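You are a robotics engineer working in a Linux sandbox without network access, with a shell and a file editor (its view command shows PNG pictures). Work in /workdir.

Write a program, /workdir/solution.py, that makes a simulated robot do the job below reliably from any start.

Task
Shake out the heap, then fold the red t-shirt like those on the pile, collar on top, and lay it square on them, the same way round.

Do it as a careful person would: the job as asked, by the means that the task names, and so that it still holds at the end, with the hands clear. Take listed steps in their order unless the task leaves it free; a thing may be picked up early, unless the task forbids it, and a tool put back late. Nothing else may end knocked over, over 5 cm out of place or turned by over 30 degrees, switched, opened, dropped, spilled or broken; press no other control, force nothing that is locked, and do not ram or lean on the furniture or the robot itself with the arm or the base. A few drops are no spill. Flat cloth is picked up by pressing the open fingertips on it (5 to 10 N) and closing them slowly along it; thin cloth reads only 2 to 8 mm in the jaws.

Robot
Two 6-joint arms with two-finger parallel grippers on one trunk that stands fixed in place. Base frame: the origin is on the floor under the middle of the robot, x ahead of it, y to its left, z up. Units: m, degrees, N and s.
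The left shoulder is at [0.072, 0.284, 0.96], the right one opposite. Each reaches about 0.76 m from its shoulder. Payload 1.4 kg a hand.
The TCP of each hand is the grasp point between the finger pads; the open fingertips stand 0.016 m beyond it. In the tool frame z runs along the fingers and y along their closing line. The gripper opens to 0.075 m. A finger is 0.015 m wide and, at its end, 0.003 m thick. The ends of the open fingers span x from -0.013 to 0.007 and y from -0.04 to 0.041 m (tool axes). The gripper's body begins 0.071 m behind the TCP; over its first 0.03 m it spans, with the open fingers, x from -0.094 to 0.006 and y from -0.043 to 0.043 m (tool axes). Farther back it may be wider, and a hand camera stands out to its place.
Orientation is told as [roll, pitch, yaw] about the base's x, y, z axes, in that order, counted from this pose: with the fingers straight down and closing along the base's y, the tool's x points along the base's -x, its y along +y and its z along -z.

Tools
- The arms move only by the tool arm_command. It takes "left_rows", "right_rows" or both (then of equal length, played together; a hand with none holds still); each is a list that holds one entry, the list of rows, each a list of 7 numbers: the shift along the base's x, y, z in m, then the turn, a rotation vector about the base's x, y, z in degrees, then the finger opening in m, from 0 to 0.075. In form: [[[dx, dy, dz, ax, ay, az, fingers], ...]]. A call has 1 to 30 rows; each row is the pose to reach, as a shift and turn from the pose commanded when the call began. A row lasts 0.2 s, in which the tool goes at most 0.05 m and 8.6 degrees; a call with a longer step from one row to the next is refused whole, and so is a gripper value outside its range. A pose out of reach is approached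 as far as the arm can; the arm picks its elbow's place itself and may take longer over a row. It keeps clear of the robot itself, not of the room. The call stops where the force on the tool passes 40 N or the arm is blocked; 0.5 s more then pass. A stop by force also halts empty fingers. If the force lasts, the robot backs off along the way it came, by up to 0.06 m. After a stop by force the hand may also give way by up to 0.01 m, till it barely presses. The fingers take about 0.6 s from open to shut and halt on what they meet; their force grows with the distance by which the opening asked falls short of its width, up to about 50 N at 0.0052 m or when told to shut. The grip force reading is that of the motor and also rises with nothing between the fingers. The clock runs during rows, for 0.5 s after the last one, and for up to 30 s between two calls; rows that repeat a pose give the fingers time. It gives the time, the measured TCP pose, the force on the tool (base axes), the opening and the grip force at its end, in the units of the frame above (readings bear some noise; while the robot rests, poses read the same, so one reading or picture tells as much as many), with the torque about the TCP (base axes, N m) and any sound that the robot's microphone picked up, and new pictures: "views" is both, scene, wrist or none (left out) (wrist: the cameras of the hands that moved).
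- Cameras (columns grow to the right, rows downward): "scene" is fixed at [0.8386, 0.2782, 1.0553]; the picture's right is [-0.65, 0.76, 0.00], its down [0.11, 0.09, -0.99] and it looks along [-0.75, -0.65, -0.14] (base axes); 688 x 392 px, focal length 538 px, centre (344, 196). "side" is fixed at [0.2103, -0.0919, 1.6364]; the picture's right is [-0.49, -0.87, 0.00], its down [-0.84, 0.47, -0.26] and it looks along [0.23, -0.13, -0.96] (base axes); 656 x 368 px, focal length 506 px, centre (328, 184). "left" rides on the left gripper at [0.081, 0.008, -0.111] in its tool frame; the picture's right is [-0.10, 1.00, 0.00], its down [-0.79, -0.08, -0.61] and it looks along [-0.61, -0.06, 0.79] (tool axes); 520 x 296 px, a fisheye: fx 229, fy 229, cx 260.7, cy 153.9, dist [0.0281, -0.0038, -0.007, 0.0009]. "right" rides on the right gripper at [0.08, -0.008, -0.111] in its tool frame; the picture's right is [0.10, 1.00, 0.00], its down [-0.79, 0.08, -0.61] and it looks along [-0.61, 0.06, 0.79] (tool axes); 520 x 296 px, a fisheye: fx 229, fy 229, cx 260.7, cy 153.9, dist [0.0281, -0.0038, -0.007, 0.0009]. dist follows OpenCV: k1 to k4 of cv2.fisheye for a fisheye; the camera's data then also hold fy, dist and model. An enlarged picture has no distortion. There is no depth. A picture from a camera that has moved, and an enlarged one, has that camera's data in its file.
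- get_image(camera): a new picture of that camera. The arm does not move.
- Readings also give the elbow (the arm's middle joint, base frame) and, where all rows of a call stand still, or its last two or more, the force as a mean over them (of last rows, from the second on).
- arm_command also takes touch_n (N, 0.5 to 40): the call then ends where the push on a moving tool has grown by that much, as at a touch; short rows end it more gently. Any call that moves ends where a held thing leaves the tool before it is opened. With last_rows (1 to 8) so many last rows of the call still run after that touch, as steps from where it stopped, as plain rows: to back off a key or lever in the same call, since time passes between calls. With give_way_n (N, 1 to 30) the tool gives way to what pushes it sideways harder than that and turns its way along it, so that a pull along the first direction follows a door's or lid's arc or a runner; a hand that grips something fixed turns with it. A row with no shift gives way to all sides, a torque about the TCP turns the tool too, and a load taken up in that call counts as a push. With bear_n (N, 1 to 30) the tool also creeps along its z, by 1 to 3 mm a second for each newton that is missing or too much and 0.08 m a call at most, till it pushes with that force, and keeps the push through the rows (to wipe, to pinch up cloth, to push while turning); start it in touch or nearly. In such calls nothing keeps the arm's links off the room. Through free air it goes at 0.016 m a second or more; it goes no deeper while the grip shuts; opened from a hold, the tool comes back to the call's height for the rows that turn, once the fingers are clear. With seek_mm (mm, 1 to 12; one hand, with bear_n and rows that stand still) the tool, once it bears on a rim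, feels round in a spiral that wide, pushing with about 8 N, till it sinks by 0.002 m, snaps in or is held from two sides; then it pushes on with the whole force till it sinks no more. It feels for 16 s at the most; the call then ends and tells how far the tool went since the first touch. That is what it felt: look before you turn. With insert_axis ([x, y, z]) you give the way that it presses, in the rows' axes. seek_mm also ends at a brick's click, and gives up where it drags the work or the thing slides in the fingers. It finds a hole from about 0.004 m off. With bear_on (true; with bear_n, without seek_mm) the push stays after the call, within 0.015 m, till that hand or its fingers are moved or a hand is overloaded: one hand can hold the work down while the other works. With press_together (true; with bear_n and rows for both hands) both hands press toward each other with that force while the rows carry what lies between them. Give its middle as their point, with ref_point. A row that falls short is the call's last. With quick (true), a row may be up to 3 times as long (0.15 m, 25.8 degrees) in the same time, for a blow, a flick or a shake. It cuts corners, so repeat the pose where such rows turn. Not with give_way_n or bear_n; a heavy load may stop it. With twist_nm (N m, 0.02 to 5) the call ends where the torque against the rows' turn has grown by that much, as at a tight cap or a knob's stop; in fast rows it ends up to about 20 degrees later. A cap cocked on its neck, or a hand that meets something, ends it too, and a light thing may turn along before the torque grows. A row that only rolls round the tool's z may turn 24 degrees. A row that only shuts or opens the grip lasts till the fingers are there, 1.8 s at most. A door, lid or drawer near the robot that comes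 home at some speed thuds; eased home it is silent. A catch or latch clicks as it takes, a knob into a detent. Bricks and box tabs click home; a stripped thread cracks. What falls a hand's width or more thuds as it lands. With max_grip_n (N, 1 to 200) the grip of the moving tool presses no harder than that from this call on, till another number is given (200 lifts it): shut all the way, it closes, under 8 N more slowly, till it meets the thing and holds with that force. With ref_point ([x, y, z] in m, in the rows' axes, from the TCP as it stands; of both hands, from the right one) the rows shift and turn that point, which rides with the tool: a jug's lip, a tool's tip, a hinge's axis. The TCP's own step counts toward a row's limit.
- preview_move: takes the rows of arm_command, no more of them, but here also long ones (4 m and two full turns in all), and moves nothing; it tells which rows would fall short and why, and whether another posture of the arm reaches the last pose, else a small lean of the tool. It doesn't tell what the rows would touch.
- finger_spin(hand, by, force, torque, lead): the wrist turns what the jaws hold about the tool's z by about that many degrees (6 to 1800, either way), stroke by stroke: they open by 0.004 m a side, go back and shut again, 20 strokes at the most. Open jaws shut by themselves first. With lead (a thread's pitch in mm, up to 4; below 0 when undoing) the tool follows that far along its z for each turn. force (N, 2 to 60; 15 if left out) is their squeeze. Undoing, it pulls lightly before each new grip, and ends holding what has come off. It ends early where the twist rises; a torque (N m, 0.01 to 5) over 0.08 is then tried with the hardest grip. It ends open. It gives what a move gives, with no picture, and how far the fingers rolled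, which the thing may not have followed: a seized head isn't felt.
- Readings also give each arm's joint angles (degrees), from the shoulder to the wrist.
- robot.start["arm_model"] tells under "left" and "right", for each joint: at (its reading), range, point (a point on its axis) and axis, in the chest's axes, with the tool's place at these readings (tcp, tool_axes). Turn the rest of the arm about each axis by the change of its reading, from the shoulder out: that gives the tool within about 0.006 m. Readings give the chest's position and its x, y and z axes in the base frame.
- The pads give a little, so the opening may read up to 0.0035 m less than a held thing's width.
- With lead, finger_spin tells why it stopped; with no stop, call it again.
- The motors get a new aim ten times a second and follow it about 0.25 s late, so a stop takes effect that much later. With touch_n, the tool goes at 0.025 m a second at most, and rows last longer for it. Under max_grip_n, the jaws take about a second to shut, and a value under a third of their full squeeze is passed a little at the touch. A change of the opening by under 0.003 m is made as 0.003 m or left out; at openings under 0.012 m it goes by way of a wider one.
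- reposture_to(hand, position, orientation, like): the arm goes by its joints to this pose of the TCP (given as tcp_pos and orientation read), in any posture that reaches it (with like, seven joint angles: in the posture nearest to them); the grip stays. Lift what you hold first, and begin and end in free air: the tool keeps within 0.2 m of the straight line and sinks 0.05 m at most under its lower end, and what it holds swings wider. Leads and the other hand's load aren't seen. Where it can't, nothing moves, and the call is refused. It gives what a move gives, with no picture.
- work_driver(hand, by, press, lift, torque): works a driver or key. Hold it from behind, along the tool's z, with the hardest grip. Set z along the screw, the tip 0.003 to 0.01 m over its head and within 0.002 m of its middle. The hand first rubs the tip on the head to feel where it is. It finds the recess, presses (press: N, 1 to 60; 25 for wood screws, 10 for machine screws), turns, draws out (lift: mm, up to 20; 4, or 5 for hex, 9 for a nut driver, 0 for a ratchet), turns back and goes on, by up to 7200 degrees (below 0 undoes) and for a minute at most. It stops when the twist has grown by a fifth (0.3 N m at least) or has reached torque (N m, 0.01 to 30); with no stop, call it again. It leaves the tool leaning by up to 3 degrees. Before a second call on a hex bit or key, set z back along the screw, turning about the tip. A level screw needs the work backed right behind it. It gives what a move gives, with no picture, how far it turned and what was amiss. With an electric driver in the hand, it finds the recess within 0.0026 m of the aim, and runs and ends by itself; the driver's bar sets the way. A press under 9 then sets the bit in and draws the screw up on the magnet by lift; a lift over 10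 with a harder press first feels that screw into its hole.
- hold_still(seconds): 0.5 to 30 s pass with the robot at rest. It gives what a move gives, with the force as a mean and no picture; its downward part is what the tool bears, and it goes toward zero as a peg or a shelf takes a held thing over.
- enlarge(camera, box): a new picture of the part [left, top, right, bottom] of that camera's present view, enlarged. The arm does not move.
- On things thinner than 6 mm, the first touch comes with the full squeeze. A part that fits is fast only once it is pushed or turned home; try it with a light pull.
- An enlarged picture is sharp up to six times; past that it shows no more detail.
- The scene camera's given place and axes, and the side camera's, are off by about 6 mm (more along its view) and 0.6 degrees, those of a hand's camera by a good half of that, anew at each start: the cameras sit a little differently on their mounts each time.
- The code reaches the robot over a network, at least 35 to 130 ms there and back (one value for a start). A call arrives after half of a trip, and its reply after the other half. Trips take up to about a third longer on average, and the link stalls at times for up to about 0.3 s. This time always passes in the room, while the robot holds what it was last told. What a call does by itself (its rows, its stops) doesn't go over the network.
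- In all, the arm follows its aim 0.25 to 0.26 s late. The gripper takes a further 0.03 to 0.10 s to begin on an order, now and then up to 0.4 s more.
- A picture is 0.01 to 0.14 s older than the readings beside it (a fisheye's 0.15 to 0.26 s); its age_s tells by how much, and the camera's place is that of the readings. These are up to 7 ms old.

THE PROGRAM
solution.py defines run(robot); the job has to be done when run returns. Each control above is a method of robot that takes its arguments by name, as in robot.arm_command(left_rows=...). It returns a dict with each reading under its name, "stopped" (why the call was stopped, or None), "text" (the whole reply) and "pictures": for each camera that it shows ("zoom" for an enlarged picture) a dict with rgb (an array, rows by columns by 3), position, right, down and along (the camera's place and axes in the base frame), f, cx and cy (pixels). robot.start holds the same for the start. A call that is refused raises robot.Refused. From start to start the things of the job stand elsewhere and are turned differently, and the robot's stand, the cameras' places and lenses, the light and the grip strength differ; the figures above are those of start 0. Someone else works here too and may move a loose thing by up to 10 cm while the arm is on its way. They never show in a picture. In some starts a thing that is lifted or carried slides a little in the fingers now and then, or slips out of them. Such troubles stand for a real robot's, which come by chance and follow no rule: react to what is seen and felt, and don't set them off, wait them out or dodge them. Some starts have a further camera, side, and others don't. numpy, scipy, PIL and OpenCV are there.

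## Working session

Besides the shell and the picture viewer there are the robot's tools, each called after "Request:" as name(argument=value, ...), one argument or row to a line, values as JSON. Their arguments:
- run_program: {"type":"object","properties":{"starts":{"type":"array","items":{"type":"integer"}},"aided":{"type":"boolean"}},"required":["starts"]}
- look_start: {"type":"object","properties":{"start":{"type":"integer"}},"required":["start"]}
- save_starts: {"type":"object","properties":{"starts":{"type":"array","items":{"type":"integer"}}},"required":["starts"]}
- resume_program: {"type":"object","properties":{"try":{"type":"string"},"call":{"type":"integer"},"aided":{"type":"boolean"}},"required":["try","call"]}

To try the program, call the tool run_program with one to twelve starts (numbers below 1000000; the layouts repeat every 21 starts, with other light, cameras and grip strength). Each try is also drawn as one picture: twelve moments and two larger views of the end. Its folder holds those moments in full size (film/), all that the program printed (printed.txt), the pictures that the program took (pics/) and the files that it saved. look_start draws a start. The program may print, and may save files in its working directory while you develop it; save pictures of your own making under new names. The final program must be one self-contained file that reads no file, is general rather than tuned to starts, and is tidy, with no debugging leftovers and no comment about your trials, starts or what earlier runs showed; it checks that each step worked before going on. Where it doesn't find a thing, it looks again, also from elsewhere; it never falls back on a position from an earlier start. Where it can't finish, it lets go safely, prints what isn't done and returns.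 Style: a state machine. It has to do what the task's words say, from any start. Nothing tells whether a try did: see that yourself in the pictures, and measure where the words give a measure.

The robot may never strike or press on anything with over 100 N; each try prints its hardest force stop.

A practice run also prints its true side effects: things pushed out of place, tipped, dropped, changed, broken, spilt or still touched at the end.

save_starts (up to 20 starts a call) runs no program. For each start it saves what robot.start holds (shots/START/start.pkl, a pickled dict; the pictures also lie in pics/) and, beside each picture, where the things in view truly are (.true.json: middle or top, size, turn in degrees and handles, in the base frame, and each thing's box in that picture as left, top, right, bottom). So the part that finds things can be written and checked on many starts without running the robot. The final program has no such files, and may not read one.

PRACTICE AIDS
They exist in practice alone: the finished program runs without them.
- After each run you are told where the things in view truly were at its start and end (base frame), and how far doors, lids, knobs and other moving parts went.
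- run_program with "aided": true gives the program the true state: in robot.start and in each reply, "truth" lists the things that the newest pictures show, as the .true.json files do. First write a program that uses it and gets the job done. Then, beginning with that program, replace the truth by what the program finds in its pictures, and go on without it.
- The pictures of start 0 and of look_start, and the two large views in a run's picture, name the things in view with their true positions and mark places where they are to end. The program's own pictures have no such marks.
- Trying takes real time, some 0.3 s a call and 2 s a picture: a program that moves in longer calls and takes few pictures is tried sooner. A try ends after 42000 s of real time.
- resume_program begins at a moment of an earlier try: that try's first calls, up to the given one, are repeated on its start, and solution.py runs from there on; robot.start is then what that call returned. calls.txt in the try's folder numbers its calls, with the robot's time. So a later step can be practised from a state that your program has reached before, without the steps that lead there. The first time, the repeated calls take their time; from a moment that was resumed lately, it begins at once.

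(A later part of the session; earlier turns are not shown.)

```bash
cd /workdir; cat src/p3_cam.py | sed -n 1,270p; cat /tmp/w5.py; cat /tmp/r3.py; cat /tmp/k1.py; ls /tmp/*.py | wc -l; ls runs | tail -20
```

```text
# ----------------------------------------------------------------- cameras

# Typical patterns of the joints' errors (degrees): they turn a hand much and shift it little.
ERROR_PATTERNS = np.vstack([[[-0.46, 1.43, -1.5, 2.4, 0.1, 0], [0.4, 0.1, 0, 0, 1.2, 0], [0, 0, 0, 0, 0, 2.3]], 0.4 * np.eye(6)])


class View:
    """A picture with its camera, which may be turned about the fingertips and shifted to correct it."""

    def __init__(self, picture, hand, reply):
        self.picture, self.rgb, self.hand, self.reply = picture, picture['rgb'], hand, reply
        self.pivot, self.joints = read_pose(reply, hand)[0], np.delete(reply[hand + '_joint angles'], 2)
        self.clear = clear_of_hand(picture, reply[hand + '_gripper_width'])
        self.correct(np.zeros(3))

    def correct(self, turn, shift=0.):
        c, R = self.picture, from_rotvec(turn)
        self.turn, self.shift = turn, shift
        self.position = self.pivot + R @ (c['position'] - self.pivot) + shift
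        self.axes = R @ np.array([c['right'], c['down'], c['along']]).T
        return self

    def _distort(self, angle):
        k, a = self.picture['dist'], angle * angle
        return 1 + a * (k[0] + a * (k[1] + a * (k[2] + a * k[3])))

    def project(self, points):
        c = self.picture
        x, y, z = np.moveaxis((np.asarray(points, float) - self.position) @ self.axes, -1, 0)
        if 'dist' in c:
            r = np.hypot(x, y) + 1e-12
            angle = np.arctan2(r, z)
            scale = angle * self._distort(np.minimum(angle, 1.4)) / r
        else:
            scale = 1 / np.maximum(z, 1e-6)
        return np.stack([c['cx'] + c['f'] * scale * x, c['cy'] + c.get('fy', c['f']) * scale * y], -1)

    def rays(self, pixels):
        c = self.picture
        x = (pixels[..., 0] - c['cx']) / c['f']
        y = (pixels[..., 1] - c['cy']) / c.get('fy', c['f'])
        z = np.ones_like(x)
        if 'dist' in c:
            angle = r = np.hypot(x, y) + 1e-12
            for _ in range(6):
                angle = r / self._distort(angle)
            z = r / np.tan(angle)
        return unit(np.stack([x, y, z], -1)) @ self.axes.T

    def on_plane(self, pixels, z):
        d = self.rays(np.asarray(pixels, float))
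        return self.position + d * ((z - self.position[2]) / d[..., 2])[..., None]


def sample(image, pixels, order=1):
    return map_coordinates(image, pixels.reshape(-1, 2).T[::-1], order=order).reshape(pixels.shape[:-1])


def clear_of_hand(picture, opening):
    """Mask of the pixels that neither the gripper nor the lens's rim covers."""
    mask = np.zeros(picture['rgb'].shape[:2], np.uint8)
    if 'dist' not in picture:
        return mask + 1
    cv2.circle(mask, (260, 154), 250, 1, -1)
    mask[:2] = mask[-2:] = 0
    for s in (-1, 1):
        finger = np.array([(-14, 108), (14, 108), (100, 215), (100, 296), (-14, 296)], float)
        finger[:, 0] = 260 + s * (finger[:, 0] + 760 * opening)
        cv2.fillPoly(mask, [finger.astype(np.int32)], 0)
    mask[212:, 130:395] = 0
    return mask


def table_colour(view):
    """The table top's colour as this camera shows it."""
    pixels = view.project(at_height(np.mgrid[0.42:0.8:0.02, -0.9:0.28:0.02].reshape(2, -1).T, TABLE_Z))
    pixels = pixels[sample(view.clear, pixels, 0) > 0].astype(int)
    colours = view.rgb[pixels[:, 1], pixels[:, 0]].astype(float)
    return np.median(colours[colours[:, 2] >= np.median(colours[:, 2])], 0) if len(colours) > 30 else None


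class TableEdges:
    """The table's near edge (0) and left edge (1) as one hand-camera view shows them."""

    INWARD = np.array([[1., 0, 0], [0, -1, 0]])

    def __init__(self, view, white):
        self.view = view
        rgb = cv2.GaussianBlur(view.rgb.astype(np.float32), (0, 0), 0.9) / white
        light = rgb.mean(2)
        likeness = light - 1.5 * (rgb.max(2) - rgb.min(2))
        self.likeness = np.minimum(likeness / np.percentile(likeness[view.clear > 0], 85), 1.2)
        self.on_table = np.clip((self.likeness - 0.5) / 0.15, 0, 1) * view.clear
        self.rays = [np.zeros((0, 3))] * 2

    def _line(self, edge, offset, span, slope, count):
        """Pixels along an edge and the pixel directions that lead onto the table."""
        along = np.linspace(*span, count)
        across = np.asarray(offset)[..., None] + np.asarray(slope)[..., None] * (along - np.mean(span))
        along = np.broadcast_to(along, across.shape)
        points = at_height(np.stack([along, across] if edge else [across, along], -1), TABLE_Z)
        pixels = self.view.project(points)
        normal = unit(np.gradient(pixels, axis=-2))[..., ::-1] * [1, -1]
        inward = self.view.project(points + 0.003 * self.INWARD[edge]) - pixels
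        return pixels, normal * np.sign((normal * inward).sum(-1, keepdims=True))

    def search(self, edge, limits, span, most_slope):
        """Find the edge among the lines within these limits; returns its offset, or None."""
        offset, slope = np.meshgrid(np.arange(*limits, 0.003), np.arange(-most_slope, most_slope, 0.008))
        pixels, inward = self._line(edge, offset, span, slope, 50)
        inner, outer = pixels + 2.5 * inward, pixels - 2.5 * inward
        step = np.clip(sample(self.likeness, inner) - sample(self.likeness, outer), 0, 0.25)
        weight = sample(self.on_table, inner) * sample(self.on_table, pixels + 10 * inward)
        strength = (step * weight * sample(self.view.clear, outer, 0)).mean(-1)
        best = np.unravel_index(strength.argmax(), strength.shape)
        if strength[best] > 0.035:
            self._trace(edge, *self._line(edge, offset[best], span, slope[best], 100))
            return offset[best]

    def _trace(self, edge, pixels, inward):
        """Keep the rays through the steepest steps close to a line."""
        s = np.arange(-4.5, 4.51, 0.5)
        across = pixels[:, None] + s[:, None] * inward[:, None]
        profile = sample(self.likeness, across)
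        step = profile[:, 4:] - profile[:, :-4]
        rows, best = np.arange(len(step)), step.argmax(1).clip(1, step.shape[1] - 2)
        a, b, c = (step[rows, best + i] for i in (-1, 0, 1))
        found = pixels + (s[2:-2][best] + 0.25 * (a - c) / np.minimum(a - 2 * b + c, -1e-6))[:, None] * inward
        good = (b > 0.06) & (b >= a) & (b >= c) & (sample(self.view.clear, across, 0).min(1) > 0)
        self.rays[edge] = self.view.rays(found[good & (sample(self.on_table, across[:, -1]) > 0.5)]) @ self.view.axes

    def misfit(self, corner):
        """How far, in pixels, the traced edges lie off those through the table's corner.

        From in front of the table, the lower edge of its top may have been traced instead of the upper one.
        """
        def off(edge, z):
            normal = unit(np.cross(at_height(corner, z) - self.view.position, np.cross(self.INWARD[edge], UP)))
            return self.rays[edge] @ self.view.axes.T @ normal * self.view.picture['f']

        upper, lower = off(0, TABLE_Z), off(0, TABLE_Z - TABLE_THICKNESS * (self.view.position[0] < corner[0]))
        return np.r_[np.where(abs(upper) < abs(lower), upper, lower), off(1, TABLE_Z)]


def robust_fit(misfits, priors, start):
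    """Least squares that lets go of outliers among the misfits (pixels)."""
    x = np.array(start, float)
    for scale in (4., 0.7):
        def errors(y):
            m = misfits(y)
            return np.r_[0.5 * np.sign(m) * np.sqrt(np.log1p((m / scale) ** 2)), priors(y)]
        x = least_squares(errors, x, max_nfev=30).x
    misfits(x)
    return x


class Eyes:
    """Takes hand-camera pictures and corrects their cameras by the table's edges."""

    def __init__(self, robot):
        self.robot = robot
        self.joint_errors = {h: np.zeros(6) for h in HANDS}
        self.weights = np.zeros(2 * len(ERROR_PATTERNS))
        self.white, self.corner, self.seen = {}, None, []

    def view(self, reply, hand):
        view = View(reply['pictures'][hand], hand, reply)
        return view.correct(*misplacement(hand, view.joints, self.joint_errors[hand]))

    def calibrate(self, reply):
        """Add this reply's pictures to those that fix the table's near left corner and the joints' errors."""
        for hand in HANDS:
            if hand in reply['pictures']:
                view = self.view(reply, hand)
                white = self.white.get(hand, table_colour(view))
                if white is not None:
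                    self.white[hand] = white
                    self.seen.append(TableEdges(view, white))
                    self._find_edges(self.seen[-1], 0.05)
        if self.corner is None:
            return False

        first_own = 2 + len(self.weights)

        def misfits(x):
            self.weights = x[2:first_own]
            self.joint_errors.update(zip(HANDS, self.weights.reshape(2, -1) @ ERROR_PATTERNS))
            for edges, own in zip(self.seen, x[first_own:].reshape(-1, 6)):
                view = edges.view
                turn, shift = misplacement(view.hand, view.joints, self.joint_errors[view.hand])
                view.correct(turn + 0.5 * own[:3], shift + 0.0025 * own[3:])
            return np.concatenate([edges.misfit(self.corner + x[:2] / 1000) for edges in self.seen])

        x = robust_fit(misfits, lambda x: x[2:], np.r_[0, 0, self.weights, np.zeros(6 * len(self.seen))])
        self.corner = self.corner + x[:2] / 1000
        return True

    def _find_edges(self, edges, doubt):
        y = edges.view.position[1]
        half = 1.6 * (edges.view.position[2] - TABLE_Z)
        span = max(y - half, -0.95), min(y + half, 0.28)
        if self.corner is None:
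            near = edges.search(0, (0.12, 0.55), span, 0.16)
            left = near and edges.search(1, (0.15, 0.6), (near + 0.04, near + 0.45), 0.16)
            self.corner = np.array([near, left]) if left else None
        else:
            near, left = self.corner
            doubt_left = doubt * (1 + 2 * abs(left - y))
            edges.search(0, (near - doubt, near + doubt), span, 3 * doubt)
            edges.search(1, (left - doubt_left, left + doubt_left), (near + 0.02, near + min(half, 0.55)), 3 * doubt)

    def survey(self, reply, hand):
        """A view from afar, set right by the table's edges in it."""
        view = self.view(reply, hand)
        edges, turn, shift = TableEdges(view, self.white[hand]), view.turn, view.shift
        self._find_edges(edges, 0.03)

        def misfits(x):
            view.correct(turn + x[:3], shift + x[3:] / 1000)
            return edges.misfit(self.corner)

        robust_fit(misfits, lambda x: x / [0.8, 0.8, 0.8, 3, 3, 3], np.zeros(6))
        return view

    def enlarged(self, view, points):
        """A sharper picture of these points from the camera that took the view."""
        pixels = view.project(points)
        size = view.rgb.shape[1::-1]
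        low = np.clip(pixels.min(0), 0, np.subtract(size, 24))
        high = np.clip(pixels.max(0), low + 24, size)
        picture = self.robot.enlarge(camera=view.hand, box=[int(v) for v in (*low, *high)])['pictures']['zoom']
        return View(picture, view.hand, view.reply).correct(view.turn, view.shift)

    def top(self, view, z, box=None, cell=0.002):
        near, left = self.corner
        return TopView(view, self.white[view.hand], z, box or (near - 0.08, near + 0.78, left - 1.38, left + 0.04), cell)


class TopView:
    """A picture redrawn as a map of the plane at height z: rows run along x, columns along y."""

    def __init__(self, view, white, z, box, cell):
        self.view, self.z, self.cell, self.origin = view, z, cell, np.array([box[0], box[2]])
        self.points = np.moveaxis(np.mgrid[box[0]:box[1]:cell, box[2]:box[3]:cell], 0, -1)
        pixels = view.project(at_height(self.points, z)).astype(np.float32)
        self.rgb = (cv2.remap(view.rgb, pixels, None, cv2.INTER_CUBIC) + 3.) / (white + 3)
        self.clear = cv2.remap(view.clear, pixels, None, cv2.INTER_NEAREST) > 0
        r, g, b = np.moveaxis(np.log(cv2.GaussianBlur(self.rgb, (0, 0), 1.)), -1, 0)
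        self.hue, self.chroma = np.degrees(np.arctan2(g - b, r - g)), np.hypot(g - b, r - g)

    def coloured(self, hues, chroma):
        mask = (self.hue > hues[0]) & (self.hue < hues[1]) & (self.chroma > chroma) & (self.rgb.max(2) > 0.15)
        return cv2.morphologyEx((mask & self.clear).astype(np.uint8), cv2.MORPH_OPEN, np.ones((3, 3), np.uint8))

    def outline(self, mask):
        """The outline of the largest patch, as points on the table, and its area."""
        contours = cv2.findContours(mask, cv2.RETR_EXTERNAL, cv2.CHAIN_APPROX_NONE)[0]
        if not contours:
            return np.zeros((0, 2)), 0.
        contour = max(contours, key=cv2.contourArea)
        return self.origin + contour[:, 0, ::-1] * self.cell, cv2.contourArea(contour) * self.cell ** 2

    def in_sight(self, points):
        """Which of the points lie well within what the camera sees."""
        return self.value(cv2.erode(self.clear.astype(np.uint8), np.ones((5, 5))), points, 0) > 0

    def value(self, image, points, order=1):
        return sample(image, ((points - self.origin) / self.cell)[..., ::-1], order)
import sys; sys.path.insert(0,'/workdir')
from tops import *
for spec in sys.argv[1].split(','):
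    run,s=spec.split(':'); R=f'{run}_start{s}'; txt=open(f'/workdir/runs/{R}/log.txt').read().split('\n'); L=load(R)
    i=next(k for k,l in enumerate(txt) if '> lay_on_pile' in l or l.startswith('    fold Frame')); n=next(int(l[1:].split()[0]) for l in txt[i:] if l.startswith('#'))
    t=next(t for t in L[n][3]['truth'] if t['name'].startswith('red')); C=np.array(t['corners']); o=s
    for h in HANDS:
        p,Rm=read_pose(L[n+1][3],h); tip=p+FINGERTIP*Rm[:,2]; y=Rm[:,1]*np.sign(Rm[0,1]); far,near=tip+.0275*y,tip-.0275*y
        c=C[np.linalg.norm(C-tip,axis=1).argmin()]
        o+=f" | {h[0]} closing elev {np.degrees(np.arcsin(y[2])):4.0f} head {heading(y):4.0f} lean {np.degrees(np.arccos(-Rm[2,2])):3.0f} far z {far[2]-.74:.3f} near z {near[2]-.74:.3f} far-corner {(far-c)[:2]} w {L[n+2][3][h+'_gripper_width']*1000:.1f}"
    print(o)
"""r3.py RUN:N,... : the stack as check_stack sees it"""
import sys,os; sys.path.insert(0,'/workdir')
from tops import *
ims=[]
for spec in sys.argv[1].split(','):
    run,s=spec.split(':'); R=f'{run}_start{s}'; txt=open(f'/workdir/runs/{R}/log.txt').read().split('\n'); n=0; st=''; todo=[]; pile=None; fresh=False
    for l in txt:
        if l.startswith('#'): n=int(l[1:].split()[0])
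        if l.startswith('=='): st=l.split()[1]
        if '> lay_on_pile' in l and st=='stack': a=[float(x) for x in re.findall(r'-?\d+\.?\d*',l.split('Box')[-1])]; pile=Box(*a[:3],np.array(a[3:])/2); fresh=True
        if 'find_parcel' in l and st=='check_stack' and fresh: todo.append((n,pile)); fresh=False
    L=load(R)
    for (call,pile),(n,E,v) in zip(todo,surveys(R,[c for c,_ in todo]) if todo else ()):
        c=Cloth(E,v,PILE_TOP+.014); P=find_parcel(c.top); x,y=pile.origin
        top=E.top(v,c.top.z,(x-.16,x+.16,y-.14,y+.14),.0009); im=picture(top)
        cv2.polylines(im,[px(top,pile.corners())],True,(255,0,0),1)
        T={t['name'][:10]:t for t in L[n][3].get('truth',[])}; red=T.get('red t-shir'); o=''
        if red: cv2.circle(im,tuple(px(top,red['neck'])),3,(0,255,255),-1); o=f"true neck {pile.local(red['neck'])} top {red['top_z']}"
        z=L[n+1] if n+1<len(L) and L[n+1][1]=='enlarge' else None
        E.enlarged=(lambda v,p:View(z[3]['pictures']['zoom'],v.hand,v.reply).correct(v.turn,v.shift)) if z else lambda v,p:v
        o+=' zoom %d neckline %.1f v %.3f'%(bool(z),*neckline(E,v,pile.moved([pile.half[0]+.005,0]),PILE_TOP+.014,.05))
        if P:
            P=P.turned_to(pile.angle); cv2.polylines(im,[px(top,P.corners())],True,(0,255,0),1)
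            print(s,'size',2*P.half,'off',pile.local(P.origin),'turn %.0f'%(P.angle-pile.angle),'corners %.3f'%abs(pile.local(P.corners())-pile.local(pile.corners())).max(),'out %.3f'%outside(pile.corners(),c.outline).max(),o)
        else: print(s,'no box',o)
        cv2.putText(im,f"{s} #{n}",(2,11),0,.4,(255,0,0),1); ims.append(im)
sheet(ims,int(sys.argv[2]) if len(sys.argv)>2 else 5)
import sys; sys.path.insert(0,'/workdir/src'); sys.path.insert(0,'/workdir')
from fake import *
f=Fake('016_start13:0'); J=Job(f); A=J.arms
Y0,A0=-.01,3; DX=0
class C:
    offset=lambda *a:np.zeros(2)
    sleeve_hold=lambda s,F,side:np.array([min(.32,.69-F.origin[0]),s.v]); v=.21
    hem_corner=lambda *a:np.array([0,.16])
    far_ends=lambda s:[]
    inward=lambda s,t:np.array([1.,0])*0
    fold_edge=lambda s,P:(P.moved([-P.half[0],0],180),.064)
    span=lambda *a:(0,.064)
    extent=lambda *a:.095
    tip=lambda s,d,near:np.array(near)
C=C()
only=[a for a in sys.argv[1:] if '=' not in a]
for a in sys.argv[1:]:
    if '=' in a: exec(a)
def test(name,fn,pt=MIDDLE):
    if only and not any(o in name for o in only): return
    A.path().to({'left':ASIDE['left'],'right':viewpoint(pt)},by_joints=True,opening=0.).run()
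    f.bad=[]; f.close=[]; f.n=0; t=f.r['t']
    try: fn(); A.path().to({'left':ASIDE['left'],'right':viewpoint(pt)},by_joints=True,opening=0.).run(); e=''
    except Exception as x: e=repr(x)
    print(name,'t %.0f'%(f.r['t']-t),e,'bad',len(f.bad),[(b[:3],b[3].round(2),None if b[4] is None else b[4].round()) for b in f.bad[:2]],f.close)
if __name__=='__main__':
  for e in(.2,.25,.3,.35,.4):
    J.eyes.corner=np.array([e,.35]); hx=J.hem_x; print('hem_x',hx)
    S=J.shirt=Frame(hx,0,0); T=lambda *p:[np.array(q) for q in p]
    def span(v):
        def st(s,most): s.half_span=min(v,most)
        Spread.stretch=st
    span(.148)
    test(' fling',lambda:J.shake_by_hem(C,T((hx+.01,.15),(hx+.01,-.15))))
    for C.v in(.17,.215): test(' page',lambda:J.turn_over(C))
    test(' draw',lambda:J.take_hem(C,T((.385,.15),(.385,-.15))).draw_to(hx))
    span(.22)
    test(' heap',lambda:J.shake_by_ends(C,T((e+.06,-.19),(e+.135,-.35))))
    test(' sleeves',lambda:J.shake_by_ends(C,T((min(hx+.33,.66),.22),(min(hx+.33,.66),-.22))))
    span(.27); test(' diag',lambda:J.shake_by_ends(C,T((hx+.3,.22),(hx+.03,-.15))))
    for C.v in(.17,.215):
      for h in HANDS: test(' fold '+h,lambda:Side(A,C,Frame(hx,Y0,A0),h).fold())
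    test(' half',lambda:fold_hem_to_collar(A,C,S,e))
    test(' swing',lambda:swing_round(A,C,Box(.54,-.02,-4,[.102,.087]),max(.3,e-.03)))
    P=Box(max(.42,e+.08)+DX,-.22,2,[.102,.087])
    for a in(165,180,192): test(f' lay{a}',lambda:lay_on_pile(A,C,Box(max(.3,e-.03)+.17,.02,a,[.105,.087]),P))
    for h in HANDS: test(' tuck',lambda:tuck_in(A,C,S,h,(.37,.12)))
    C.tip=lambda d:P.world([-.1,.08]); J.shirt_at=P.origin; test(' off',lambda:J.move_to_middle(C,PILE_HEIGHT))
83
031_start112
031_start115
031_start116
031_start119
031_start121
031_start125
032_start106
033_start106
034_start126
034_start127
034_start130
034_start133
034_start134
034_start135
034_start136
034_start138
034_start139
034_start143
034_start144
034_start146
```

```bash
cd /workdir; export BASE=034; python3 /tmp/r3.py 034:126,034:127,034:130,034:133,034:134,034:135,034:136,034:138,034:139,034:146 5; python3 /tmp/w5.py 034:126,034:127,034:130,034:133,034:134,034:135,034:136,034:138,034:139,034:146
```

```text
126 size [0.233 0.231] off [0.004 0.009] turn 0 corners 0.038 out 0.046 true neck [0.13  0.047] top 0.819 zoom 1 neckline 7.0 v 0.048
127 size [0.213 0.192] off [-0.003  0.008] turn 3 corners 0.025 out 0.026 true neck [0.109 0.017] top 0.82 zoom 1 neckline 7.9 v 0.022
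130 size [0.239 0.243] off [0.011 0.015] turn 14 corners 0.079 out 0.059 true neck [0.116 0.096] top 0.825 zoom 1 neckline 2.6 v 0.002
133 size [0.206 0.223] off [-0.008  0.014] turn 4 corners 0.047 out 0.048 true neck [0.101 0.034] top 0.828 zoom 1 neckline 12.1 v 0.032
134 size [0.224 0.192] off [0.009 0.018] turn 6 corners 0.038 out 0.033 true neck [0.121 0.049] top 0.823 zoom 1 neckline 8.5 v 0.048
135 size [0.23  0.197] off [-0.001  0.019] turn 8 corners 0.045 out 0.033 true neck [0.111 0.062] top 0.821 zoom 1 neckline 2.6 v 0.050
136 size [0.209 0.222] off [ 0.007 -0.003] turn 7 corners 0.043 out 0.040 true neck [0.107 0.015] top 0.82 zoom 1 neckline 6.8 v 0.020
138 size [0.221 0.201] off [-0.009  0.005] turn 2 corners 0.023 out 0.024 true neck [0.106 0.013] top 0.825 zoom 1 neckline 9.8 v 0.010
139 size [0.225 0.208] off [-0.009  0.003] turn 3 corners 0.030 out 0.031 true neck [0.105 0.024] top 0.828 zoom 1 neckline 7.4 v 0.024
146 size [0.225 0.201] off [-0.018  0.006] turn 2 corners 0.027 out 0.032 true neck [0.098 0.009] top 0.822 zoom 1 neckline 8.3 v 0.014
126 | l closing elev   -6 head   55 lean  37 far z 0.017 near z 0.023 far-corner [ 0.031 -0.011] w 7.8 | r closing elev   15 head   -5 lean  39 far z 0.029 near z 0.016 far-corner [0.028 0.021] w 4.4
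127 | l closing elev   -5 head   41 lean  37 far z 0.009 near z 0.014 far-corner [0.02 0.  ] w 7.2 | r closing elev   -2 head  -19 lean  36 far z 0.011 near z 0.013 far-corner [0.012 0.01 ] w 7.2
130 | l closing elev   -5 head   43 lean  37 far z 0.009 near z 0.014 far-corner [ 0.025 -0.003] w 6.0 | r closing elev   -5 head  -17 lean  46 far z 0.013 near z 0.018 far-corner [0.026 0.008] w 3.9
133 | l closing elev   -6 head   48 lean  37 far z 0.012 near z 0.018 far-corner [ 0.024 -0.016] w 7.7 | r closing elev    4 head  -12 lean  36 far z 0.018 near z 0.014 far-corner [0.018 0.013] w 6.8
134 | l closing elev   -5 head   47 lean  37 far z 0.010 near z 0.015 far-corner [ 0.024 -0.009] w 7.2 | r closing elev    4 head  -13 lean  37 far z 0.011 near z 0.007 far-corner [0.016 0.001] w 4.5
135 | l closing elev   -6 head   51 lean  37 far z 0.004 near z 0.010 far-corner [0.032 0.001] w 7.3 | r closing elev   11 head   -9 lean  38 far z 0.026 near z 0.015 far-corner [0.027 0.019] w 4.3
136 | l closing elev   -5 head   44 lean  37 far z 0.006 near z 0.011 far-corner [0.021 0.005] w 8.0 | r closing elev   -5 head  -16 lean  52 far z 0.010 near z 0.014 far-corner [0.013 0.011] w 5.0
138 | l closing elev   -5 head   39 lean  37 far z 0.004 near z 0.009 far-corner [0.014 0.007] w 7.3 | r closing elev   -5 head  -21 lean  37 far z 0.016 near z 0.021 far-corner [0.023 0.02 ] w 7.0
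139 | l closing elev   -6 head   53 lean  36 far z 0.003 near z 0.009 far-corner [0.02 0.  ] w 7.7 | r closing elev   11 head   -7 lean  38 far z 0.022 near z 0.012 far-corner [0.019 0.016] w 4.2
146 | l closing elev   -6 head   45 lean  36 far z 0.001 near z 0.006 far-corner [0.026 0.001] w 5.9 | r closing elev    4 head  -14 lean  37 far z 0.018 near z 0.014 far-corner [0.025 0.016] w 5.3
```

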